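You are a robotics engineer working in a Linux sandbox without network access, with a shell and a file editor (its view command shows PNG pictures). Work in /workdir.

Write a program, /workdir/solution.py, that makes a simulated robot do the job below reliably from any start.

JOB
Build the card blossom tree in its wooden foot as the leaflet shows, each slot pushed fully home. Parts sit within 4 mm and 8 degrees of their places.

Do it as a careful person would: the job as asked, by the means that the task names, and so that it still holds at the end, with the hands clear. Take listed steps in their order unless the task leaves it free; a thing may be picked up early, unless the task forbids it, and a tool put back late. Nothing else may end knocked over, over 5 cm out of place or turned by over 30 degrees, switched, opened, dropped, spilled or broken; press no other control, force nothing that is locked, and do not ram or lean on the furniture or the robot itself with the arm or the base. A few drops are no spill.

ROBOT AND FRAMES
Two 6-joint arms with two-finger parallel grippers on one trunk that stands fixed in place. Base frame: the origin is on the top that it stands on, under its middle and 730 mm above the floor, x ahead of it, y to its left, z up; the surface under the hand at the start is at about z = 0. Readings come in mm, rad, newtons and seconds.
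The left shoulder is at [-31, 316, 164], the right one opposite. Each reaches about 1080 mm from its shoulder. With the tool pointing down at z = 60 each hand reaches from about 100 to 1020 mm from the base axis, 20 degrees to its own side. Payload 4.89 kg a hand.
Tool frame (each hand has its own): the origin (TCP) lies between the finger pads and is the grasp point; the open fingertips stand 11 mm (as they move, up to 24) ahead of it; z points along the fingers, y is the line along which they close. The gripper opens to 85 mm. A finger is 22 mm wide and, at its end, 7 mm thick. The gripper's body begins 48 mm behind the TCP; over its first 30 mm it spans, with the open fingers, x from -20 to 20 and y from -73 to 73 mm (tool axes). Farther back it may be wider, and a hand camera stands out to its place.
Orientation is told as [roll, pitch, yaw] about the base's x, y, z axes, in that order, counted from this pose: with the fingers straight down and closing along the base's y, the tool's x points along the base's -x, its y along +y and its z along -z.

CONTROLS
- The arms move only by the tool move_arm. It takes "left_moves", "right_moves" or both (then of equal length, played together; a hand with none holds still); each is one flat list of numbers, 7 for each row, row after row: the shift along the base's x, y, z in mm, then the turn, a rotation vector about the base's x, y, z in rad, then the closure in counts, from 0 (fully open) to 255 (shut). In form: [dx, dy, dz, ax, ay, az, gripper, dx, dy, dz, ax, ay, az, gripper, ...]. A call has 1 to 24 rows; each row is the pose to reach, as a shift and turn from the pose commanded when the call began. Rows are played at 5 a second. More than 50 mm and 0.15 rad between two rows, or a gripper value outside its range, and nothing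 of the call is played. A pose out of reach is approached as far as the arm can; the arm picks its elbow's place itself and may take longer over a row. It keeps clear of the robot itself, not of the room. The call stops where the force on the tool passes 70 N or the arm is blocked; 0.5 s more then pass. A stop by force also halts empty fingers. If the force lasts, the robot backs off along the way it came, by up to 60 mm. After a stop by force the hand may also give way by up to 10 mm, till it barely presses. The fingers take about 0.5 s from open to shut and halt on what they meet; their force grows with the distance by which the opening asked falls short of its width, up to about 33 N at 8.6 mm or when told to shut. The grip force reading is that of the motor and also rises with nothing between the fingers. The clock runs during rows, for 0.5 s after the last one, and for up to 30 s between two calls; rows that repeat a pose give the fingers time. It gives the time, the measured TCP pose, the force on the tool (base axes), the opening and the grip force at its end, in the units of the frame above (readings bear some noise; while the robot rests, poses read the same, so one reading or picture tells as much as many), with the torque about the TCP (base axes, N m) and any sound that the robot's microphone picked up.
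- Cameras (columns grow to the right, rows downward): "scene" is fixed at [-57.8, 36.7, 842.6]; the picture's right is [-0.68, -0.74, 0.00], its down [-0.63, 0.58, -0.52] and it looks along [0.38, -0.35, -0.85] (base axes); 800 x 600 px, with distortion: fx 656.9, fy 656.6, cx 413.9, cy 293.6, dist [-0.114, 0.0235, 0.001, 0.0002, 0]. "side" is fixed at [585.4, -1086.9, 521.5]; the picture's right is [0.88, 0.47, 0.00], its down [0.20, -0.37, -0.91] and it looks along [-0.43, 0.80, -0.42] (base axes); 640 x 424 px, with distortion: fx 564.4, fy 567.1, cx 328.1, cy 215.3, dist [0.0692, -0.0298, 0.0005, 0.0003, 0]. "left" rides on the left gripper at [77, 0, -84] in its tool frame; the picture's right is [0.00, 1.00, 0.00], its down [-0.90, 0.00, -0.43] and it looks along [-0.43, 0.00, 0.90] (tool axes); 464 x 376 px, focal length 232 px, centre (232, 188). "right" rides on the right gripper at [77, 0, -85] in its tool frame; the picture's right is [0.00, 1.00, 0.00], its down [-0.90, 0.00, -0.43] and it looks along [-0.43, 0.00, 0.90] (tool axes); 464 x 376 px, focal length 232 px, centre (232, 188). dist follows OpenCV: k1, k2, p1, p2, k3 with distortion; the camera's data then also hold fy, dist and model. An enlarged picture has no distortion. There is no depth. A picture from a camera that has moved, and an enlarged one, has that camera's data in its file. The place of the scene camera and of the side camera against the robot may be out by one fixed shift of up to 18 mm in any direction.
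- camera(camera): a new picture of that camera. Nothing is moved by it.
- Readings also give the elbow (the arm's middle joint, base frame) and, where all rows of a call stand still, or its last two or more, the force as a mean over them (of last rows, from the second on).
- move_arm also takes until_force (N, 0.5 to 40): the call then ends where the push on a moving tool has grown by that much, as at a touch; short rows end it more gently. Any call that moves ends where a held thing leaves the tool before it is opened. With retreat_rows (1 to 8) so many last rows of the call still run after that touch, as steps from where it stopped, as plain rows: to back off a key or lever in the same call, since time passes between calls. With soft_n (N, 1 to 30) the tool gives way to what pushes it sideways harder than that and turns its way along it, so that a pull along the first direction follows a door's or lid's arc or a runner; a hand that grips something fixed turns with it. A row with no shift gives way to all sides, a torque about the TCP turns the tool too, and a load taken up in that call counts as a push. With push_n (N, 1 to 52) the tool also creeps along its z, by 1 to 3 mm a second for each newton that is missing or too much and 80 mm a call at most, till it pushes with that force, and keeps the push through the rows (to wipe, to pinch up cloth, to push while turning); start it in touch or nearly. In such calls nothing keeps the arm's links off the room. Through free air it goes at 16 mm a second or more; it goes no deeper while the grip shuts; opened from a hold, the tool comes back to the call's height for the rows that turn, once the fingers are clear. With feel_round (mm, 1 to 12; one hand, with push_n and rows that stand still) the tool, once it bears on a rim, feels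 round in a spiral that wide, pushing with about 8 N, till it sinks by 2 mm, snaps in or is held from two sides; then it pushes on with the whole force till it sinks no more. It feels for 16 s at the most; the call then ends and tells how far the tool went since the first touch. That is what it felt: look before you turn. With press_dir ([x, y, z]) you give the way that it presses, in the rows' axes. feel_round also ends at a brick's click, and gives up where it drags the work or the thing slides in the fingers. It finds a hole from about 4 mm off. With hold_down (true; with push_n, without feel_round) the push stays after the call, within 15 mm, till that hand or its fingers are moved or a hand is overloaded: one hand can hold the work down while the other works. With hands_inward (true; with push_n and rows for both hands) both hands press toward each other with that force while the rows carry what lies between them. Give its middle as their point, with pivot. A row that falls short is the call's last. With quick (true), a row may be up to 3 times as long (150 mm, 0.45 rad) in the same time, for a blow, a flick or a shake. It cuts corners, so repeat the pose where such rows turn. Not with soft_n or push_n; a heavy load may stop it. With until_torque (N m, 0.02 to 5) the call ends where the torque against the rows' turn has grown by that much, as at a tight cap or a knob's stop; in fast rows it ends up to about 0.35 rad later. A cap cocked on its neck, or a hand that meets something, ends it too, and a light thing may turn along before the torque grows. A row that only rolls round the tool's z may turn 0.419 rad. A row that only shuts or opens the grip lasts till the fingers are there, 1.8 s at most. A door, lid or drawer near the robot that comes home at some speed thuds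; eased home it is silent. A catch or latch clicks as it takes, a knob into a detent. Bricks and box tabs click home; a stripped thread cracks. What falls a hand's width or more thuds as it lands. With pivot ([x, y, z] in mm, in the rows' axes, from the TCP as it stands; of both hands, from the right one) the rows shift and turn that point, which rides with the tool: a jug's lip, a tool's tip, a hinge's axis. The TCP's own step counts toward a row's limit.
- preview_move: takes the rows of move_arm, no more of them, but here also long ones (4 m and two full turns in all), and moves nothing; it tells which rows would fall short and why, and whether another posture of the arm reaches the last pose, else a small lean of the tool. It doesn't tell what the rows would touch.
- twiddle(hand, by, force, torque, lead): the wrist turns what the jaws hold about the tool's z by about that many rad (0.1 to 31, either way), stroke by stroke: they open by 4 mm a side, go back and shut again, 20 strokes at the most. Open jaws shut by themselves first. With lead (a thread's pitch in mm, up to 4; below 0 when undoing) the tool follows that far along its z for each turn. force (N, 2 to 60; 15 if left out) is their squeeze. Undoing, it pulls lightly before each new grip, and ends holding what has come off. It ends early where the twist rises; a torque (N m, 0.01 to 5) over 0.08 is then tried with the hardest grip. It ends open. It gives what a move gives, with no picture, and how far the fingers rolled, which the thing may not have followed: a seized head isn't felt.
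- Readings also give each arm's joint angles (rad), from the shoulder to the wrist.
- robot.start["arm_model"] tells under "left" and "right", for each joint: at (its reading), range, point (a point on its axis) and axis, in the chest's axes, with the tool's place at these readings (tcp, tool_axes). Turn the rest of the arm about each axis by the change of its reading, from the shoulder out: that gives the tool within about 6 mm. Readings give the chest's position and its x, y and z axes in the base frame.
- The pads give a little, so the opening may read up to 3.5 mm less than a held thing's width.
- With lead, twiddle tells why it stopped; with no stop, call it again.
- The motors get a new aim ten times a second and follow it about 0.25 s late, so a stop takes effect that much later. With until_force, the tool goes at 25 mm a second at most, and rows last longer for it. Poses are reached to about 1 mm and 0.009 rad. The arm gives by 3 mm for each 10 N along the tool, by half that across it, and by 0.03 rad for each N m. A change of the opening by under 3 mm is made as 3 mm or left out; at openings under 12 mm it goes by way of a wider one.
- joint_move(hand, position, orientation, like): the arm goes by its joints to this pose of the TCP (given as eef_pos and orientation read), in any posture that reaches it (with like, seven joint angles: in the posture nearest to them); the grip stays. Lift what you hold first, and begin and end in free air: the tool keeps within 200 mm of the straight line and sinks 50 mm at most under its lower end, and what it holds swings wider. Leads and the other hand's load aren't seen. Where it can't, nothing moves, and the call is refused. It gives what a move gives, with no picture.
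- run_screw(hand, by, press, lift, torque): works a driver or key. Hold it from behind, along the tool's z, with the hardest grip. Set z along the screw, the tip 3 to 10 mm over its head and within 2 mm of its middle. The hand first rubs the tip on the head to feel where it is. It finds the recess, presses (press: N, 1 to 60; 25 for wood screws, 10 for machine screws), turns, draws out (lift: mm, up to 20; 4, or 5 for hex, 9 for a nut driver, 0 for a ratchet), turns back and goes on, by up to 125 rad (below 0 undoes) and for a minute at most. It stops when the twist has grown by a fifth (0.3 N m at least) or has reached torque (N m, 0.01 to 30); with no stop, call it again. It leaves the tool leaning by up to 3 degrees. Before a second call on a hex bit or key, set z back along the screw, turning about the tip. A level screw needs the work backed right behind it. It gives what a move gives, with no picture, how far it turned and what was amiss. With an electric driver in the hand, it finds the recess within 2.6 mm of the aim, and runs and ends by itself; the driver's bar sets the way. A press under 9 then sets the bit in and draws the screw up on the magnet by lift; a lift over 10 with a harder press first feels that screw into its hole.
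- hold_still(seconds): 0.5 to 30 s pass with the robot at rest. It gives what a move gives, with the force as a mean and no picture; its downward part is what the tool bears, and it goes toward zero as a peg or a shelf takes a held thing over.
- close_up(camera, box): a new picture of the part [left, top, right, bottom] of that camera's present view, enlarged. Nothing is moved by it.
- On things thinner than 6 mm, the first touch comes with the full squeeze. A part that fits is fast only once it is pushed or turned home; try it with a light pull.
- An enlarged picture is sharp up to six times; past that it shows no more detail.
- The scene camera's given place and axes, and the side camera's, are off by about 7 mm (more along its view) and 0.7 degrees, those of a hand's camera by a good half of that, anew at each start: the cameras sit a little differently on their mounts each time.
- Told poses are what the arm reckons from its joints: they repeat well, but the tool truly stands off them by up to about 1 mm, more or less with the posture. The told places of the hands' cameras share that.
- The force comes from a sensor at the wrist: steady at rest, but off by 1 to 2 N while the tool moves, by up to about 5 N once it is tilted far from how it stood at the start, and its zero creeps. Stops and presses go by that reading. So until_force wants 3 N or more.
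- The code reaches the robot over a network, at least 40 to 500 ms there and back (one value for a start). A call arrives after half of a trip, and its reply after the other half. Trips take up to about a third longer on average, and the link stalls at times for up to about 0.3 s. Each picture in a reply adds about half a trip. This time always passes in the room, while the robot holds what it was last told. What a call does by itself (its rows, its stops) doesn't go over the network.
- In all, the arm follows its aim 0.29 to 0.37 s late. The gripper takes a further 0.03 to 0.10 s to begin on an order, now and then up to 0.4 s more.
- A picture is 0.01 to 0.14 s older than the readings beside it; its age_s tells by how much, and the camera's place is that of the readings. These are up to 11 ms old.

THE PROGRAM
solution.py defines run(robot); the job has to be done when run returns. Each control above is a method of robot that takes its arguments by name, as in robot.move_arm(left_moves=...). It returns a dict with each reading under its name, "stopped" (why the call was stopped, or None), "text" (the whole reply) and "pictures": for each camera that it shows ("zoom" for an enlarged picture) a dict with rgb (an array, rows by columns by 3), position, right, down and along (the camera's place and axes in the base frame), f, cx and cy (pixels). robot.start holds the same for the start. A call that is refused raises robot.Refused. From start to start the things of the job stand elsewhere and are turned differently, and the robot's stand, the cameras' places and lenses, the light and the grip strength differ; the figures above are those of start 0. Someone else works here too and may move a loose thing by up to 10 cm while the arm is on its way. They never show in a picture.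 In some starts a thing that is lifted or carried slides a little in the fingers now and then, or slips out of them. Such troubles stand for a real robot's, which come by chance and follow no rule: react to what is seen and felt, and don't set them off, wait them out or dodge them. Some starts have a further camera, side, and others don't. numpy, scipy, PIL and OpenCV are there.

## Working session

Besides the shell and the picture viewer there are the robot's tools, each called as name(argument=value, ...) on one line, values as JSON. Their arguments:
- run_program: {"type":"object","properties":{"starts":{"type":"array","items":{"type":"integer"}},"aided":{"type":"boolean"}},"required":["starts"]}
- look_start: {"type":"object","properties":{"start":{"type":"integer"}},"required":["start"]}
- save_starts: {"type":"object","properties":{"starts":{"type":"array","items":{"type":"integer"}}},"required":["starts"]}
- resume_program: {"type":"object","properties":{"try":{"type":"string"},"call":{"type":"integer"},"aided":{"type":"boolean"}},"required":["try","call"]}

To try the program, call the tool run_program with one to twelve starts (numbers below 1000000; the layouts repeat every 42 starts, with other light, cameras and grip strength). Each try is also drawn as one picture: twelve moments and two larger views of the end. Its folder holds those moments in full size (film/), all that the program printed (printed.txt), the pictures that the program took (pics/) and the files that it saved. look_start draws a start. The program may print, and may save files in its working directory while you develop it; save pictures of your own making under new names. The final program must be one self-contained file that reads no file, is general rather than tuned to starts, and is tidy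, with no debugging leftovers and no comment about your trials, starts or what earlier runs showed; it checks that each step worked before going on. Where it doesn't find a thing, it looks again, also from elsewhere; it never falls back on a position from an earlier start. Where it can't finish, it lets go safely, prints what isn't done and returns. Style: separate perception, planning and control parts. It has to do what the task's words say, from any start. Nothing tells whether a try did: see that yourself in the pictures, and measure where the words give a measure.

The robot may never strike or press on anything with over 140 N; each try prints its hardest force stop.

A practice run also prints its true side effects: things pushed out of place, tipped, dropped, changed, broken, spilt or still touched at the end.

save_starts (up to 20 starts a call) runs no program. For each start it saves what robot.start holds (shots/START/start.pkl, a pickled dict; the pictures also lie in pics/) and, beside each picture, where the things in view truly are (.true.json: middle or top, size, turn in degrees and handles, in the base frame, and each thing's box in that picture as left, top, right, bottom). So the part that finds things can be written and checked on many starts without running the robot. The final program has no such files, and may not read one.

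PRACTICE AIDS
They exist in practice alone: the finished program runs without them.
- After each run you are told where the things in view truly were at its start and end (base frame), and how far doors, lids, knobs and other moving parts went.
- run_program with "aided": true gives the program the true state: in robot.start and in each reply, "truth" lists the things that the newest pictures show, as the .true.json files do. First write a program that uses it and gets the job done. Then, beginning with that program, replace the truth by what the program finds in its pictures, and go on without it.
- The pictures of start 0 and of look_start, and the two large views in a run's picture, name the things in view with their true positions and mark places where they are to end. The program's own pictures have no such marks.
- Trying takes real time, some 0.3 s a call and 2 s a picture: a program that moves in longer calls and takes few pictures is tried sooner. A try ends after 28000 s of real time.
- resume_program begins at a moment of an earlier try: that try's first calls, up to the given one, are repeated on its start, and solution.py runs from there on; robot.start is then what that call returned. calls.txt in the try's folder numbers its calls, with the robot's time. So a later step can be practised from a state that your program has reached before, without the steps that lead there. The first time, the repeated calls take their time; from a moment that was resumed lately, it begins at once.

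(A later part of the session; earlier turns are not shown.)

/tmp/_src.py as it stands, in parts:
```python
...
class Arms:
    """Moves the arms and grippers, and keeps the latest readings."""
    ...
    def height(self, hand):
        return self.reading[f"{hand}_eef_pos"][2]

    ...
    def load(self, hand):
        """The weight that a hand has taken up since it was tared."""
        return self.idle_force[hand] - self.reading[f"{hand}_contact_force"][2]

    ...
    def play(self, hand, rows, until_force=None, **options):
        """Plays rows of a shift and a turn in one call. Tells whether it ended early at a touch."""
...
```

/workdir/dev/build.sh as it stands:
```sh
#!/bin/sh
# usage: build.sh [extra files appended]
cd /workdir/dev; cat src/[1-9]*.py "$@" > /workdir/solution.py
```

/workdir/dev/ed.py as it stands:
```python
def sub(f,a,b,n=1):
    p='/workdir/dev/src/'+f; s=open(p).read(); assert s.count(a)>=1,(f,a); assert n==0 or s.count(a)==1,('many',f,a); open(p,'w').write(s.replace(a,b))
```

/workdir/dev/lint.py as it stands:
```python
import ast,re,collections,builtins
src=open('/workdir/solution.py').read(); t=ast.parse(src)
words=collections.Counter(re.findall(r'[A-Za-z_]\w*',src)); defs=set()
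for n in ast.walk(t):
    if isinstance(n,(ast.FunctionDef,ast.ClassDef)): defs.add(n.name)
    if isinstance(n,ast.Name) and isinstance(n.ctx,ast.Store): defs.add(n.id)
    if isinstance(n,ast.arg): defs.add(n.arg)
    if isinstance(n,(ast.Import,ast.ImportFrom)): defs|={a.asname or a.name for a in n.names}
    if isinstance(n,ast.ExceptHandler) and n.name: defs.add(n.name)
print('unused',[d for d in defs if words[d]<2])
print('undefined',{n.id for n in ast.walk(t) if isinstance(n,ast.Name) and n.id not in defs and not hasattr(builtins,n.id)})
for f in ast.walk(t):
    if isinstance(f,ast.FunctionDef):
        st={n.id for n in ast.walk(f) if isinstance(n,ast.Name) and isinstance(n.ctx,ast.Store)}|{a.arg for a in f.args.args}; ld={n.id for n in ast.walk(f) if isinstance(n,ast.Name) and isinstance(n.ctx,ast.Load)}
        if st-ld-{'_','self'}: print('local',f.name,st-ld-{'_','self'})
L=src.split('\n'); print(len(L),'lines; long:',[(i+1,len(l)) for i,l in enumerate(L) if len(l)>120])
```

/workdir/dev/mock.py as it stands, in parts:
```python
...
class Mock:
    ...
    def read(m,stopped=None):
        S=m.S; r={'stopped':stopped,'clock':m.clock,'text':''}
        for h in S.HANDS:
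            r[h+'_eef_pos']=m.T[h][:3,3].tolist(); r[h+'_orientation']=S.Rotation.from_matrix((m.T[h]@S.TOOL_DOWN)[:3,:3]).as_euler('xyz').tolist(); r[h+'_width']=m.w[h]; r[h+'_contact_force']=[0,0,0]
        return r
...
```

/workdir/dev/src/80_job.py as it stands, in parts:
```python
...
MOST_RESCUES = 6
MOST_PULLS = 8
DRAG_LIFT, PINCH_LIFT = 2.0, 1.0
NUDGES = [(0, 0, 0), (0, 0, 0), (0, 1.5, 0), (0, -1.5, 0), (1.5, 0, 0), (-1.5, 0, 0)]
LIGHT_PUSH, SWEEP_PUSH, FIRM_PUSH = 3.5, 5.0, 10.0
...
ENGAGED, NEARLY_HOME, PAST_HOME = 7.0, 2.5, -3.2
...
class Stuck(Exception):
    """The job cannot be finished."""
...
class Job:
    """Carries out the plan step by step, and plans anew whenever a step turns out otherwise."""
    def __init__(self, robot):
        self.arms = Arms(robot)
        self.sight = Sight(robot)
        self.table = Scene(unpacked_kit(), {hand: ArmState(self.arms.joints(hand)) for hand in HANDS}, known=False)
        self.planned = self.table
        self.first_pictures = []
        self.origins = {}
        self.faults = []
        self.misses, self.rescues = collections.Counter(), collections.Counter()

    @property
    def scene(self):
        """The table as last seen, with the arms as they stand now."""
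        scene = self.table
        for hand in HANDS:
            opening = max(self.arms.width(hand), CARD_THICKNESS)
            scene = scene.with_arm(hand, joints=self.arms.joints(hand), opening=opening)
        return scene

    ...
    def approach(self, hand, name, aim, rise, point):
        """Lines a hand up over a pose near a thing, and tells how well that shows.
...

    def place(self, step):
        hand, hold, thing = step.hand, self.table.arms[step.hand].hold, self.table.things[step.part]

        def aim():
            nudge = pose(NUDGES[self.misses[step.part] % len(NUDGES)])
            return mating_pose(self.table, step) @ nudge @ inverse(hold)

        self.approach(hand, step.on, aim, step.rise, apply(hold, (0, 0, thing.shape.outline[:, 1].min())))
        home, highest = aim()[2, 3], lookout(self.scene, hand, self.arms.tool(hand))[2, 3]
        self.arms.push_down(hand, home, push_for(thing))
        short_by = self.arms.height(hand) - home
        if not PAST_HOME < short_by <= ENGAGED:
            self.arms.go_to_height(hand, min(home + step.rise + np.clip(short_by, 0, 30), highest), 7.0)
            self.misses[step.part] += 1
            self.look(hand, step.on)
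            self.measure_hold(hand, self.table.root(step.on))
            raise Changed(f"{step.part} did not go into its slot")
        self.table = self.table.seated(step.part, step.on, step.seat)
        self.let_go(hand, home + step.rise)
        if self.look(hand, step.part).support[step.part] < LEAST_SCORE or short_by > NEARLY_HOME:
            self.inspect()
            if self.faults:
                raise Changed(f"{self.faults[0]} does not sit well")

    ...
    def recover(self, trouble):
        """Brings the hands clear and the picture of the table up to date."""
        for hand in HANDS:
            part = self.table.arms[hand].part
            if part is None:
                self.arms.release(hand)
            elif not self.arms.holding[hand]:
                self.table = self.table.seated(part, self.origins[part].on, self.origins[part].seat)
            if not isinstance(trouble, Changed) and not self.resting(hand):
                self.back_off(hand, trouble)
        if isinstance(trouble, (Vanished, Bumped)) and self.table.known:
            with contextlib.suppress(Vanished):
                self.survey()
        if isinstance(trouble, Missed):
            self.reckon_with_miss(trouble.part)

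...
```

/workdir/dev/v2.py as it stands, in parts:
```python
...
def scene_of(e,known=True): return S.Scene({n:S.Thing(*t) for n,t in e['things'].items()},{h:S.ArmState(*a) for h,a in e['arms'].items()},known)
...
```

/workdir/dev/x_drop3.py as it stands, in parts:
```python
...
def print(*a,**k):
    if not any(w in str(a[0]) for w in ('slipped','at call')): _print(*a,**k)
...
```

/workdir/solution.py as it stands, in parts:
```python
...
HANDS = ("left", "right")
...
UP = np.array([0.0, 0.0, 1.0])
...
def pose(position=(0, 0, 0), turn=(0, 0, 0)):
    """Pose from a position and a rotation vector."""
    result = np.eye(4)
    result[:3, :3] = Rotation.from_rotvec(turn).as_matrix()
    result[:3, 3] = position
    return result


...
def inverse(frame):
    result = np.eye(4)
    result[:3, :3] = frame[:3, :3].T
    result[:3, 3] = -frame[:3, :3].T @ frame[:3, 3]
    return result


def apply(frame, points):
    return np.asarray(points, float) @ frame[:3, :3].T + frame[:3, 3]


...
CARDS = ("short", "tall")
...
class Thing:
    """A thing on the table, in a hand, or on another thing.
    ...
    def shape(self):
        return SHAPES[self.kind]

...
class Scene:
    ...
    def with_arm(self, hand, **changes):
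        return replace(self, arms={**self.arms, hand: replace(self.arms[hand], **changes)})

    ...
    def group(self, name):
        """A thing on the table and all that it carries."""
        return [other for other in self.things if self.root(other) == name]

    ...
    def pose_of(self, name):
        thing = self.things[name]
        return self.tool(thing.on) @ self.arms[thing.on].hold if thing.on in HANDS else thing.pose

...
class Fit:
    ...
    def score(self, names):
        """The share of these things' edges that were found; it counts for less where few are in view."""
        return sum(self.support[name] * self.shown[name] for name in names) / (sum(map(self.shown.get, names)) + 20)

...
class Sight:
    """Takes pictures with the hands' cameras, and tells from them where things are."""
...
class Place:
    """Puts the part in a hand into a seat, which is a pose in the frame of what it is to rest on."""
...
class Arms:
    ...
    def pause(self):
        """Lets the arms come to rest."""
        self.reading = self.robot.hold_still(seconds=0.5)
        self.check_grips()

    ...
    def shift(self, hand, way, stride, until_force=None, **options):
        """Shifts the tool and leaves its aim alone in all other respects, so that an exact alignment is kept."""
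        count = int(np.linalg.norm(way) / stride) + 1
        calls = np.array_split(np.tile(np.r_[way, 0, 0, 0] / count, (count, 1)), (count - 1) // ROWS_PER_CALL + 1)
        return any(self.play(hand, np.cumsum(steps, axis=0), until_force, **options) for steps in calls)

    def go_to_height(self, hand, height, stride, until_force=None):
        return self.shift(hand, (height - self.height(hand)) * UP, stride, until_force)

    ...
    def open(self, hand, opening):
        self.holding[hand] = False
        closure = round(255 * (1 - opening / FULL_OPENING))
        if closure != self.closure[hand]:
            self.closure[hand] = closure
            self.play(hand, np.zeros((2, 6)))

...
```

View /tmp/m.png

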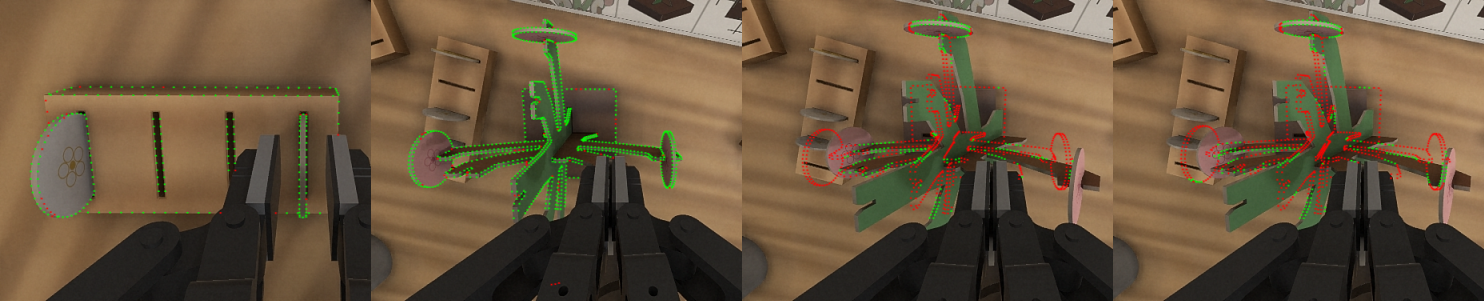

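```bash
cd /workdir/dev; export OMP_NUM_THREADS=1 OPENBLAS_NUM_THREADS=1; grep -nE "^ *37[0-4]\b" ../runs/043_start89/calls.txt | cut -c1-140; python - <<'E'
from ed import sub
f='80_job.py'
sub(f,'''    def place(self, step):
''','''    def work_loose(self, step, support):
        """Draws a disc that did not go home off its tip. As long as the tree comes up with it, it is eased aside.

        support tells how well the card showed before.
        """
        for aside in EASINGS:
            self.arms.shift(step.hand, TRIAL_LIFT * UP, 2.0)
            self.arms.pause()
            if self.sight.look(self.scene, step.hand, "foot").support[step.on] > 0.7 * support:
                return
            self.arms.shift(step.hand, -TRIAL_LIFT * UP, 1.45, LIGHT_PUSH)
            self.arms.shift(step.hand, self.table.things[step.on].pose[:3, :3] @ aside, 1.0)

    def place(self, step):
''')
sub(f,'''        self.approach(hand, step.on, aim, step.rise, apply(hold, (0, 0, thing.shape.outline[:, 1].min())))
''','''        support = self.approach(hand, step.on, aim, step.rise, apply(hold, (0, 0, thing.shape.outline[:, 1].min())))
''')
sub(f,'''        if not PAST_HOME < short_by <= ENGAGED:
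''','''        if not PAST_HOME < short_by <= ENGAGED:
            if step.on in CARDS:
                self.work_loose(step, support)
''')
sub(f,'''DRAG_LIFT, PINCH_LIFT = 2.0, 1.0
''','''DRAG_LIFT, PINCH_LIFT, TRIAL_LIFT = 2.0, 1.0, 14.0
EASINGS = [(0, 2, 0), (0, -4, 0), (2, 2, 0), (-4, 0, 0)]
''')
sub(f,'''MOST_PULLS = 8
''','''MOST_PULLS = 8
MOST_VANISHINGS = 6
''')
sub(f,'''        self.misses, self.rescues = collections.Counter(), collections.Counter()
''','''        self.misses, self.rescues = collections.Counter(), collections.Counter()
        self.vanishings = 0
''')
sub(f,'''        if isinstance(trouble, (Vanished, Bumped)) and self.table.known:
''','''        self.vanishings += isinstance(trouble, Vanished)
        if self.vanishings > MOST_VANISHINGS:
            raise Stuck(f"time and again, {trouble}")
        if isinstance(trouble, (Vanished, Bumped)) and self.table.known:
''')
E
./py <<'E'
L=log('043_start89'); e=[e for e in L if e['n']==375][0]
mounts={h:[x for x in L if x['hand']==h and x['n']<=375][-1]['mount'].tolist() for h in S.HANDS}
things={n:(t[0],t[1].tolist(),t[2],t[3],None if t[4] is None else t[4].tolist()) for n,t in e['things'].items()}
open('x_state.py','w').write(f"\nX_THINGS={things!r}\nX_MOUNTS={mounts!r}\nX_HOLD={e['arms']['left'][3].tolist()!r}\nX_PART={e['arms']['left'][2]!r}\n")
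sc=scene_of(e); p=sc.pose_of(e['arms']['left'][2])[:3,3]
for c in S.CARDS: print(c,S.apply(S.inverse(sc.things[c].pose),p))
E
cat > x_loose.py <<'E'
def run(robot):
    job=Job(robot); A=np.array
    things={n:Thing(t[0],A(t[1]),t[2],t[3],None if t[4] is None else A(t[4])) for n,t in X_THINGS.items()}
    job.table=replace(job.table,things=things,known=True).with_arm('left',part=X_PART,hold=A(X_HOLD))
    job.sight.mounts={h:A(m) for h,m in X_MOUNTS.items()}; job.sight.calibrated=set(HANDS)
    job.arms.closure={'left':255,'right':204}; job.arms.holding['left']=True
    p=job.scene.pose_of(X_PART)[:3,3]; card=min(CARDS,key=lambda c:abs(apply(inverse(things[c].pose),p)[1]))
    look=Sight.look
    def x_look(self,scene,hand,root):
        f=look(self,scene,hand,root); r=job.arms.reading
        print(r['left_eef_pos'],r['left_contact_force'],round(f.score(scene.group(root)),2),{k[:6]:round(float(v),2) for k,v in f.support.items()},[round(float(f.things[c].pose[2,3]),1) for c in ('foot',)+tuple(CARDS)]); return f
    Sight.look=x_look
    job.arms.pause(); job.sight.look(job.scene,'left','foot')
    job.work_loose(Place('left',X_PART,card,None,45.),0.74)
    job.arms.go_to_height('left',255.,7.); job.arms.pause(); job.sight.look(job.scene,'left','foot')
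E
./build.sh; python lint.py; ./build.sh x_state.py x_loose.py
```

```text
370:370 690.4 s move_arm
371:371 691.6 s move_arm
372:372 693.3 s move_arm
373:373 695.5 s move_arm
374:374 696.7 s hold_still
short [ 55.36  -0.39 223.82]
tall [  0.16  55.38 223.86]
unused []
undefined set()
2841 lines; long: []
```

resume_program(try="043_start89", call=372)

```text
start 89: the program ran to its end; ended at 704 s after 8 calls; force stops 0; side effects: blossom white is still touched; picture: runs/044_start89/film.png
truly, at the start (base frame, mm): tree foot middle [259.0, -337.0, 16.0], turned 120.0 degrees; short trunk card middle [290.0, -592.0, 93.0], turned -116.0 degrees; tall trunk card middle [354.0, -623.0, 113.0], turned -116.0 degrees; blossom disc middle [192.0, -135.0, 35.0], turned -95.0 degrees; blossom disc middle [229.0, -139.0, 35.0], turned -95.0 degrees; blossom disc middle [267.0, -142.0, 35.0], turned -95.0 degrees; blossom disc middle [305.0, -146.0, 35.0], turned -95.0 degrees; blossom disc middle [343.0, -149.0, 35.0], turned -95.0 degrees; blossom disc middle [336.0, -27.0, 35.0], turned -63.0 degrees; blossom disc middle [370.0, -10.0, 35.0], turned -63.0 degrees; blossom disc middle [403.0, 7.0, 35.0], turned -63.0 degrees; blossom disc middle [437.0, 24.0, 35.0], turned -63.0 degrees; trunk stand middle [321.0, -607.0, 15.0], turned -116.0 degrees; middle post middle [375.0, 93.0, 72.0], turned 90.0 degrees; leaflet middle [522.0, -334.0, 133.0], turned -90.0 degrees; blossom rack middle [387.0, -2.0, 12.0], turned -63.0 degrees
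truly, at the end (base frame, mm): tree foot middle [269.0, -303.0, 16.0], turned 100.0 degrees; short trunk card middle [269.0, -303.0, 95.0], turned -80.0 degrees; tall trunk card middle [269.0, -303.0, 115.0], turned -170.0 degrees; blossom disc middle [166.0, -322.0, 137.0], turned -80.0 degrees; blossom disc middle [229.0, -139.0, 35.0], turned -95.0 degrees; blossom disc middle [267.0, -142.0, 35.0], turned -95.0 degrees; blossom disc middle [372.0, -284.0, 137.0], turned 100.0 degrees; blossom disc middle [343.0, -149.0, 35.0], turned -95.0 degrees; blossom disc middle [278.0, -359.0, 233.0], turned 10.0 degrees; blossom disc middle [250.0, -200.0, 137.0], turned 10.0 degrees; blossom disc middle [288.0, -406.0, 137.0], turned 10.0 degrees; blossom disc middle [436.0, 24.0, 35.0], turned -63.0 degrees; leaflet middle [522.0, -334.0, 133.0], turned -90.0 degrees; blossom rack middle [267.0, -142.0, 12.0], turned -95.0 degrees; trunk stand middle [321.0, -607.0, 15.0], turned -116.0 degrees; blossom rack middle [385.0, -2.0, 12.0], turned -63.0 degrees
[290.0, -357.1, 209.6] [0.6, 0.5, 0.6] 0.72 {'foot': 0.64, 'short': 0.75, 'tall': 0.76, 'disc 2': 0.74, 'disc 5': 0.02, 'disc 3': 0.76} [0.0, 12.0, 12.0]
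[289.9, -356.5, 223.4] [0.7, 0.6, -0.3] 0.71 {'foot': 0.69, 'short': 0.74, 'tall': 0.76, 'disc 2': 0.7, 'disc 5': 0.13, 'disc 3': 0.73} [0.0, 12.0, 12.0]
[289.8, -356.7, 255.2] [0.9, 0.6, 0.2] 0.73 {'foot': 0.69, 'short': 0.75, 'tall': 0.76, 'disc 2': 0.71, 'disc 5': 0.0, 'disc 3': 0.75} [-0.0, 12.0, 12.0]
```

```bash
cd /workdir/dev; python - <<'E'
s=open('x_loose.py').read()
s=s[:s.index("    job.arms.pause(); job.sight.look(job.scene,'left','foot')")]
s+='''    job.arms.play('left',np.outer(np.arange(1,8)*45/7,[0,0,1,0,0,0])); job.arms.pause(); job.sight.look(job.scene,'left','foot')
'''
open('x_loose2.py','w').write(s)
E
./build.sh x_state.py x_loose2.py
```

```text
(no output)
```

resume_program(try="043_start89", call=372)

```text
start 89: the program ran to its end; ended at 697 s after 3 calls; force stops 0; side effects: blossom white is still touched; picture: runs/045_start89/film.png
truly, at the start (base frame, mm): tree foot middle [259.0, -337.0, 16.0], turned 120.0 degrees; short trunk card middle [290.0, -592.0, 93.0], turned -116.0 degrees; tall trunk card middle [354.0, -623.0, 113.0], turned -116.0 degrees; blossom disc middle [192.0, -135.0, 35.0], turned -95.0 degrees; blossom disc middle [229.0, -139.0, 35.0], turned -95.0 degrees; blossom disc middle [267.0, -142.0, 35.0], turned -95.0 degrees; blossom disc middle [305.0, -146.0, 35.0], turned -95.0 degrees; blossom disc middle [343.0, -149.0, 35.0], turned -95.0 degrees; blossom disc middle [336.0, -27.0, 35.0], turned -63.0 degrees; blossom disc middle [370.0, -10.0, 35.0], turned -63.0 degrees; blossom disc middle [403.0, 7.0, 35.0], turned -63.0 degrees; blossom disc middle [437.0, 24.0, 35.0], turned -63.0 degrees; trunk stand middle [321.0, -607.0, 15.0], turned -116.0 degrees; middle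 post middle [375.0, 93.0, 72.0], turned 90.0 degrees; leaflet middle [522.0, -334.0, 133.0], turned -90.0 degrees; blossom rack middle [387.0, -2.0, 12.0], turned -63.0 degrees
truly, at the end (base frame, mm): tree foot middle [269.0, -303.0, 16.0], turned 100.0 degrees; short trunk card middle [275.0, -335.0, 120.0], turned -80.0 degrees; tall trunk card middle [274.0, -327.0, 138.0], turned -171.0 degrees; blossom disc middle [168.0, -335.0, 157.0], turned -81.0 degrees; blossom disc middle [229.0, -139.0, 35.0], turned -95.0 degrees; blossom disc middle [267.0, -142.0, 35.0], turned -95.0 degrees; blossom disc middle [375.0, -301.0, 161.0], turned 99.0 degrees; blossom disc middle [343.0, -149.0, 35.0], turned -95.0 degrees; blossom disc middle [278.0, -359.0, 233.0], turned 10.0 degrees; blossom disc middle [254.0, -224.0, 117.0], turned 11.0 degrees; blossom disc middle [289.0, -413.0, 201.0], turned 11.0 degrees; blossom disc middle [436.0, 24.0, 35.0], turned -63.0 degrees; leaflet middle [522.0, -334.0, 133.0], turned -90.0 degrees; blossom rack middle [267.0, -142.0, 12.0], turned -95.0 degrees; trunk stand middle [321.0, -607.0, 15.0], turned -116.0 degrees; blossom rack middle [385.0, -2.0, 12.0], turned -63.0 degrees
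[289.9, -356.6, 254.7] [1.0, 1.0, 0.5] 0.22 {'foot': 0.09, 'short': 0.31, 'tall': 0.15, 'disc 2': 0.04, 'disc 5': 0.0, 'disc 3': 0.1} [0.0, 12.0, 12.0]
```

```bash
cd /workdir/dev; python - <<'E'
s=open('x_loose.py').read()
s=s.replace("    job.arms.pause(); job.sight.look(job.scene,'left','foot')\n    job.work_loose","    job.work_loose")
open('x_loose3.py','w').write(s)
s=s.replace("    job.work_loose","""    shift=Arms.shift
    Arms.shift=lambda self,hand,way,stride,*a,**k: shift(self,hand,way,7.1 if abs(way[2]-TRIAL_LIFT)<.01 else stride,*a,**k)
    job.work_loose""")
open('x_loose4.py','w').write(s)
E
./build.sh x_state.py x_loose3.py
```

```text
(no output)
```

resume_program(try="043_start89", call=372)

```text
start 89: the program ran to its end; ended at 701 s after 6 calls; force stops 0; side effects: blossom white is still touched; picture: runs/046_start89/film.png
truly, at the start (base frame, mm): tree foot middle [259.0, -337.0, 16.0], turned 120.0 degrees; short trunk card middle [290.0, -592.0, 93.0], turned -116.0 degrees; tall trunk card middle [354.0, -623.0, 113.0], turned -116.0 degrees; blossom disc middle [192.0, -135.0, 35.0], turned -95.0 degrees; blossom disc middle [229.0, -139.0, 35.0], turned -95.0 degrees; blossom disc middle [267.0, -142.0, 35.0], turned -95.0 degrees; blossom disc middle [305.0, -146.0, 35.0], turned -95.0 degrees; blossom disc middle [343.0, -149.0, 35.0], turned -95.0 degrees; blossom disc middle [336.0, -27.0, 35.0], turned -63.0 degrees; blossom disc middle [370.0, -10.0, 35.0], turned -63.0 degrees; blossom disc middle [403.0, 7.0, 35.0], turned -63.0 degrees; blossom disc middle [437.0, 24.0, 35.0], turned -63.0 degrees; trunk stand middle [321.0, -607.0, 15.0], turned -116.0 degrees; middle post middle [375.0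, 93.0, 72.0], turned 90.0 degrees; leaflet middle [522.0, -334.0, 133.0], turned -90.0 degrees; blossom rack middle [387.0, -2.0, 12.0], turned -63.0 degrees
truly, at the end (base frame, mm): tree foot middle [269.0, -303.0, 16.0], turned 100.0 degrees; short trunk card middle [269.0, -303.0, 95.0], turned -80.0 degrees; tall trunk card middle [269.0, -303.0, 115.0], turned -170.0 degrees; blossom disc middle [166.0, -322.0, 137.0], turned -80.0 degrees; blossom disc middle [229.0, -139.0, 35.0], turned -95.0 degrees; blossom disc middle [267.0, -142.0, 35.0], turned -95.0 degrees; blossom disc middle [372.0, -284.0, 137.0], turned 100.0 degrees; blossom disc middle [343.0, -149.0, 35.0], turned -95.0 degrees; blossom disc middle [278.0, -359.0, 234.0], turned 10.0 degrees; blossom disc middle [250.0, -200.0, 137.0], turned 10.0 degrees; blossom disc middle [288.0, -407.0, 137.0], turned 10.0 degrees; blossom disc middle [436.0, 24.0, 35.0], turned -63.0 degrees; leaflet middle [522.0, -334.0, 133.0], turned -90.0 degrees; blossom rack middle [267.0, -142.0, 12.0], turned -95.0 degrees; trunk stand middle [321.0, -607.0, 15.0], turned -116.0 degrees; blossom rack middle [385.0, -2.0, 12.0], turned -63.0 degrees
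[290.0, -356.6, 223.3] [0.6, 0.9, 0.4] 0.71 {'foot': 0.67, 'short': 0.74, 'tall': 0.76, 'disc 2': 0.71, 'disc 5': 0.12, 'disc 3': 0.73} [0.0, 12.0, 12.0]
[289.9, -356.7, 255.2] [0.4, 0.5, 0.1] 0.73 {'foot': 0.68, 'short': 0.74, 'tall': 0.76, 'disc 2': 0.74, 'disc 5': 0.0, 'disc 3': 0.74} [0.0, 12.0, 12.0]
```

```bash
cd /workdir/dev; ./build.sh x_state.py x_loose4.py
```

```text
(no output)
```

resume_program(try="043_start89", call=372)

```text
start 89: the program ran to its end; ended at 700 s after 6 calls; force stops 0; side effects: blossom white is still touched; picture: runs/047_start89/film.png
truly, at the start (base frame, mm): tree foot middle [259.0, -337.0, 16.0], turned 120.0 degrees; short trunk card middle [290.0, -592.0, 93.0], turned -116.0 degrees; tall trunk card middle [354.0, -623.0, 113.0], turned -116.0 degrees; blossom disc middle [192.0, -135.0, 35.0], turned -95.0 degrees; blossom disc middle [229.0, -139.0, 35.0], turned -95.0 degrees; blossom disc middle [267.0, -142.0, 35.0], turned -95.0 degrees; blossom disc middle [305.0, -146.0, 35.0], turned -95.0 degrees; blossom disc middle [343.0, -149.0, 35.0], turned -95.0 degrees; blossom disc middle [336.0, -27.0, 35.0], turned -63.0 degrees; blossom disc middle [370.0, -10.0, 35.0], turned -63.0 degrees; blossom disc middle [403.0, 7.0, 35.0], turned -63.0 degrees; blossom disc middle [437.0, 24.0, 35.0], turned -63.0 degrees; trunk stand middle [321.0, -607.0, 15.0], turned -116.0 degrees; middle post middle [375.0, 93.0, 72.0], turned 90.0 degrees; leaflet middle [522.0, -334.0, 133.0], turned -90.0 degrees; blossom rack middle [387.0, -2.0, 12.0], turned -63.0 degrees
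truly, at the end (base frame, mm): tree foot middle [269.0, -303.0, 16.0], turned 100.0 degrees; short trunk card middle [269.0, -303.0, 95.0], turned -79.0 degrees; tall trunk card middle [269.0, -303.0, 115.0], turned -170.0 degrees; blossom disc middle [166.0, -322.0, 137.0], turned -80.0 degrees; blossom disc middle [229.0, -139.0, 35.0], turned -95.0 degrees; blossom disc middle [267.0, -142.0, 35.0], turned -95.0 degrees; blossom disc middle [372.0, -284.0, 137.0], turned 100.0 degrees; blossom disc middle [343.0, -149.0, 35.0], turned -95.0 degrees; blossom disc middle [278.0, -359.0, 233.0], turned 10.0 degrees; blossom disc middle [250.0, -200.0, 137.0], turned 11.0 degrees; blossom disc middle [288.0, -406.0, 137.0], turned 11.0 degrees; blossom disc middle [436.0, 24.0, 35.0], turned -63.0 degrees; leaflet middle [522.0, -334.0, 133.0], turned -90.0 degrees; blossom rack middle [267.0, -142.0, 12.0], turned -95.0 degrees; trunk stand middle [321.0, -607.0, 15.0], turned -116.0 degrees; blossom rack middle [385.0, -2.0, 12.0], turned -63.0 degrees
[290.0, -356.7, 223.8] [0.4, 0.6, 0.1] 0.71 {'foot': 0.66, 'short': 0.75, 'tall': 0.77, 'disc 2': 0.68, 'disc 5': 0.11, 'disc 3': 0.73} [0.0, 12.0, 12.0]
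[289.8, -356.8, 254.6] [0.4, -0.2, 0.3] 0.73 {'foot': 0.68, 'short': 0.75, 'tall': 0.76, 'disc 2': 0.73, 'disc 5': 0.0, 'disc 3': 0.75} [-0.0, 12.0, 12.0]
```

```bash
cd /workdir/dev; (echo; echo "TRIAL_LIFT=27.0"; cat x_loose4.py) > x_loose5.py; ./build.sh x_state.py x_loose5.py
```

```text
(no output)
```

resume_program(try="043_start89", call=372)

```text
start 89: the program ran to its end; ended at 737 s after 23 calls; force stops 0; side effects: blossom white is still touched; picture: runs/048_start89/film.png
truly, at the start (base frame, mm): tree foot middle [259.0, -337.0, 16.0], turned 120.0 degrees; short trunk card middle [290.0, -592.0, 93.0], turned -116.0 degrees; tall trunk card middle [354.0, -623.0, 113.0], turned -116.0 degrees; blossom disc middle [192.0, -135.0, 35.0], turned -95.0 degrees; blossom disc middle [229.0, -139.0, 35.0], turned -95.0 degrees; blossom disc middle [267.0, -142.0, 35.0], turned -95.0 degrees; blossom disc middle [305.0, -146.0, 35.0], turned -95.0 degrees; blossom disc middle [343.0, -149.0, 35.0], turned -95.0 degrees; blossom disc middle [336.0, -27.0, 35.0], turned -63.0 degrees; blossom disc middle [370.0, -10.0, 35.0], turned -63.0 degrees; blossom disc middle [403.0, 7.0, 35.0], turned -63.0 degrees; blossom disc middle [437.0, 24.0, 35.0], turned -63.0 degrees; trunk stand middle [321.0, -607.0, 15.0], turned -116.0 degrees; middle post middle [375.0, 93.0, 72.0], turned 90.0 degrees; leaflet middle [522.0, -334.0, 133.0], turned -90.0 degrees; blossom rack middle [387.0, -2.0, 12.0], turned -63.0 degrees
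truly, at the end (base frame, mm): tree foot middle [269.0, -303.0, 16.0], turned 100.0 degrees; short trunk card middle [261.0, -268.0, 91.0], turned -80.0 degrees; tall trunk card middle [258.0, -251.0, 101.0], turned -168.0 degrees; blossom disc middle [151.0, -253.0, 111.0], turned -79.0 degrees; blossom disc middle [229.0, -137.0, 35.0], turned -95.0 degrees; blossom disc middle [267.0, -142.0, 35.0], turned -95.0 degrees; blossom disc middle [356.0, -210.0, 112.0], turned 101.0 degrees; blossom disc middle [343.0, -149.0, 35.0], turned -95.0 degrees; blossom disc middle [277.0, -357.0, 234.0], turned 10.0 degrees; blossom disc middle [244.0, -179.0, 22.0], turned 7.0 degrees; blossom disc middle [263.0, -285.0, 202.0], turned 12.0 degrees; blossom disc middle [436.0, 24.0, 35.0], turned -63.0 degrees; leaflet middle [522.0, -334.0, 133.0], turned -90.0 degrees; blossom rack middle [267.0, -142.0, 12.0], turned -95.0 degrees; trunk stand middle [321.0, -607.0, 15.0], turned -116.0 degrees; blossom rack middle [385.0, -2.0, 12.0], turned -63.0 degrees
[289.9, -356.6, 236.9] [0.9, -0.2, 0.4] 0.37 {'foot': 0.54, 'short': 0.5, 'tall': 0.24, 'disc 2': 0.51, 'disc 5': 0.0, 'disc 3': 0.33} [0.0, 12.1, 12.0]
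[292.0, -356.4, 253.7] [0.6, 0.4, -0.5] 0.21 {'foot': 0.24, 'short': 0.3, 'tall': 0.17, 'disc 2': 0.21, 'disc 5': 0.0, 'disc 3': 0.01} [0.0, 12.0, 12.0]
[288.1, -356.7, 276.8] [1.2, 0.3, 0.1] 0.16 {'foot': 0.28, 'short': 0.24, 'tall': 0.11, 'disc 2': 0.23, 'disc 5': 0.0, 'disc 3': 0.01} [-0.0, 12.0, 12.0]
[290.5, -358.8, 276.5] [0.8, 0.4, -0.1] 0.15 {'foot': 0.29, 'short': 0.23, 'tall': 0.1, 'disc 2': 0.22, 'disc 5': 0.0, 'disc 3': 0.01} [-0.0, 12.0, 12.0]
[289.4, -354.7, 255.3] [0.7, 0.6, 0.3] 0.15 {'foot': 0.2, 'short': 0.23, 'tall': 0.08, 'disc 2': 0.2, 'disc 5': 0.0, 'disc 3': 0.02} [0.0, 12.0, 12.0]
```

```bash
cd /workdir/dev; export OMP_NUM_THREADS=1 OPENBLAS_NUM_THREADS=1; python - <<'E'
from ed import sub
f='80_job.py'
sub(f,'''        for aside in EASINGS:
            self.arms.shift(step.hand, TRIAL_LIFT * UP, 2.0)
            self.arms.pause()
            if self.sight.look(self.scene, step.hand, "foot").support[step.on] > 0.7 * support:
                return
            self.arms.shift(step.hand, -TRIAL_LIFT * UP, 1.45, LIGHT_PUSH)
            self.arms.shift(step.hand, self.table.things[step.on].pose[:3, :3] @ aside, 1.0)
''','''        hand, stop = step.hand, self.arms.height(step.hand)
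        for aside in EASINGS:
            self.arms.go_to_height(hand, stop + TRIAL_LIFT, 2.0)
            self.arms.pause()
            if self.sight.look(self.scene, hand, "foot").score(CARDS) > 0.7 * support:
                return
            self.arms.go_to_height(hand, stop, 1.45, LIGHT_PUSH)
            self.arms.shift(hand, self.table.things[step.on].pose[:3, :3] @ aside, 1.0)
''')
E
python - <<'E'
s=open('x_loose3.py').read().replace("45.),0.74)","45.),2.0)")
open('x_loose6.py','w').write(s)
E
./build.sh x_state.py x_loose6.py; ./py <<'E'
R=[]
for d in sorted(glob.glob('/workdir/runs/043_*')):
    if d.endswith('89'): continue
    for e in pickle.load(open(d+'/log.pkl','rb')):
        if e.get('root')=='foot' and all(c in e['support'] for c in S.CARDS) and 'approach' in e['by']:
            sc=sum(e['support'][c]*e['shown'][c] for c in S.CARDS)/(sum(e['shown'][c] for c in S.CARDS)+20)
            R.append(sc/max(e['support'][c] for c in S.CARDS))
print(len(R),np.percentile(R,[0,5,50]))
E
```

```text
110 [0.92 0.93 0.96]
```

resume_program(try="043_start89", call=372)

```text
start 89: the program ran to its end; ended at 736 s after 23 calls; force stops 0; side effects: blossom white is still touched; picture: runs/049_start89/film.png
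truly, at the start (base frame, mm): tree foot middle [259.0, -337.0, 16.0], turned 120.0 degrees; short trunk card middle [290.0, -592.0, 93.0], turned -116.0 degrees; tall trunk card middle [354.0, -623.0, 113.0], turned -116.0 degrees; blossom disc middle [192.0, -135.0, 35.0], turned -95.0 degrees; blossom disc middle [229.0, -139.0, 35.0], turned -95.0 degrees; blossom disc middle [267.0, -142.0, 35.0], turned -95.0 degrees; blossom disc middle [305.0, -146.0, 35.0], turned -95.0 degrees; blossom disc middle [343.0, -149.0, 35.0], turned -95.0 degrees; blossom disc middle [336.0, -27.0, 35.0], turned -63.0 degrees; blossom disc middle [370.0, -10.0, 35.0], turned -63.0 degrees; blossom disc middle [403.0, 7.0, 35.0], turned -63.0 degrees; blossom disc middle [437.0, 24.0, 35.0], turned -63.0 degrees; trunk stand middle [321.0, -607.0, 15.0], turned -116.0 degrees; middle post middle [375.0, 93.0, 72.0], turned 90.0 degrees; leaflet middle [522.0, -334.0, 133.0], turned -90.0 degrees; blossom rack middle [387.0, -2.0, 12.0], turned -63.0 degrees
truly, at the end (base frame, mm): tree foot middle [269.0, -303.0, 16.0], turned 100.0 degrees; short trunk card middle [269.0, -303.0, 95.0], turned -80.0 degrees; tall trunk card middle [269.0, -303.0, 115.0], turned -170.0 degrees; blossom disc middle [166.0, -322.0, 137.0], turned -80.0 degrees; blossom disc middle [229.0, -139.0, 35.0], turned -95.0 degrees; blossom disc middle [267.0, -142.0, 35.0], turned -95.0 degrees; blossom disc middle [372.0, -284.0, 137.0], turned 100.0 degrees; blossom disc middle [343.0, -149.0, 35.0], turned -95.0 degrees; blossom disc middle [278.0, -357.0, 232.0], turned 10.0 degrees; blossom disc middle [250.0, -200.0, 137.0], turned 10.0 degrees; blossom disc middle [288.0, -406.0, 137.0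], turned 10.0 degrees; blossom disc middle [436.0, 24.0, 35.0], turned -63.0 degrees; leaflet middle [522.0, -334.0, 133.0], turned -90.0 degrees; blossom rack middle [267.0, -142.0, 12.0], turned -95.0 degrees; trunk stand middle [321.0, -607.0, 15.0], turned -116.0 degrees; blossom rack middle [385.0, -2.0, 12.0], turned -63.0 degrees
[290.0, -356.6, 223.3] [0.6, 0.9, 0.4] 0.71 {'foot': 0.67, 'short': 0.74, 'tall': 0.76, 'disc 2': 0.71, 'disc 5': 0.12, 'disc 3': 0.73} [0.0, 12.0, 12.0]
[291.7, -355.9, 223.0] [-0.3, 0.2, -1.5] 0.55 {'foot': 0.28, 'short': 0.6, 'tall': 0.6, 'disc 2': 0.39, 'disc 5': 0.02, 'disc 3': 0.64} [-0.0, 12.2, 12.1]
[288.1, -357.0, 223.2] [0.7, 0.2, 0.3] 0.71 {'foot': 0.66, 'short': 0.75, 'tall': 0.75, 'disc 2': 0.69, 'disc 5': 0.12, 'disc 3': 0.74} [0.0, 12.0, 12.0]
[289.9, -358.1, 223.0] [0.9, 0.3, -0.5] 0.5 {'foot': 0.59, 'short': 0.54, 'tall': 0.54, 'disc 2': 0.22, 'disc 5': 0.1, 'disc 3': 0.63} [-0.0, 12.0, 12.1]
[289.7, -354.6, 253.9] [0.7, 0.8, 0.4] 0.73 {'foot': 0.64, 'short': 0.75, 'tall': 0.76, 'disc 2': 0.73, 'disc 5': 0.0, 'disc 3': 0.75} [0.0, 12.0, 12.0]
```

```bash
cd /workdir/dev; export OMP_NUM_THREADS=1 OPENBLAS_NUM_THREADS=1; sed -i 's/score(CARDS) > 0.7 \* support/score(CARDS) > 0.85 * support/' src/80_job.py; ./build.sh; python lint.py; grep -n "print(\|open(\"\|pickle\|x_\b" ../solution.py; grep -n "#" ../solution.py | grep -v "====" | cut -c1-130; (timeout 200 python mock_drop.py 9 | tail -3 | cut -c1-150) & (timeout 200 python mock.py 2 | tail -3| cut -c1-150); wait; rm -rf src_050; cp -r src src_050; cp ../solution.py final_050.py; md5sum ../solution.py
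```

```text
unused []
undefined set()
2842 lines; long: []
2805:                print(f"Setback: {setback}.")
2838:        print(f"Stopping: {reason}.")
2841:    print("Not done: " + "; ".join(shortcomings) + "." if shortcomings else "The tree is built.")
29:# Geometry
106:# The kit
298:# Model of the robot
433:# The robot keeps its arms out of the first of these spaces, and its grippers out of both.
442:# What the program knows about the table, and how much room that leaves
666:# Perception: matching the edges of known shapes to pictures
959:# Perception: finding the things
1205:# Planning: paths through free air
1344:# Planning: where to look from
1435:# Planning: which hand takes which part, and how
1805:    # The short card in the foot can bar the way back to the stand: then both are taken out first.
2097:# Control: arms and grippers
2262:# Control: the job
2335:    # Getting about
2381:    # Looking
2489:    # Steps
2702:    # The whole
2  calls 395 clock 665 real 20 [16. 15. 48.] l14 r6 i4 
9 0 calls 512 real 26 [23.  4. 46.] ['fell [ 263. -245.    2.] 28', 'The tree is built.']
e15bc0601ab19f3e8f5dc322145b772e  ../solution.py
```

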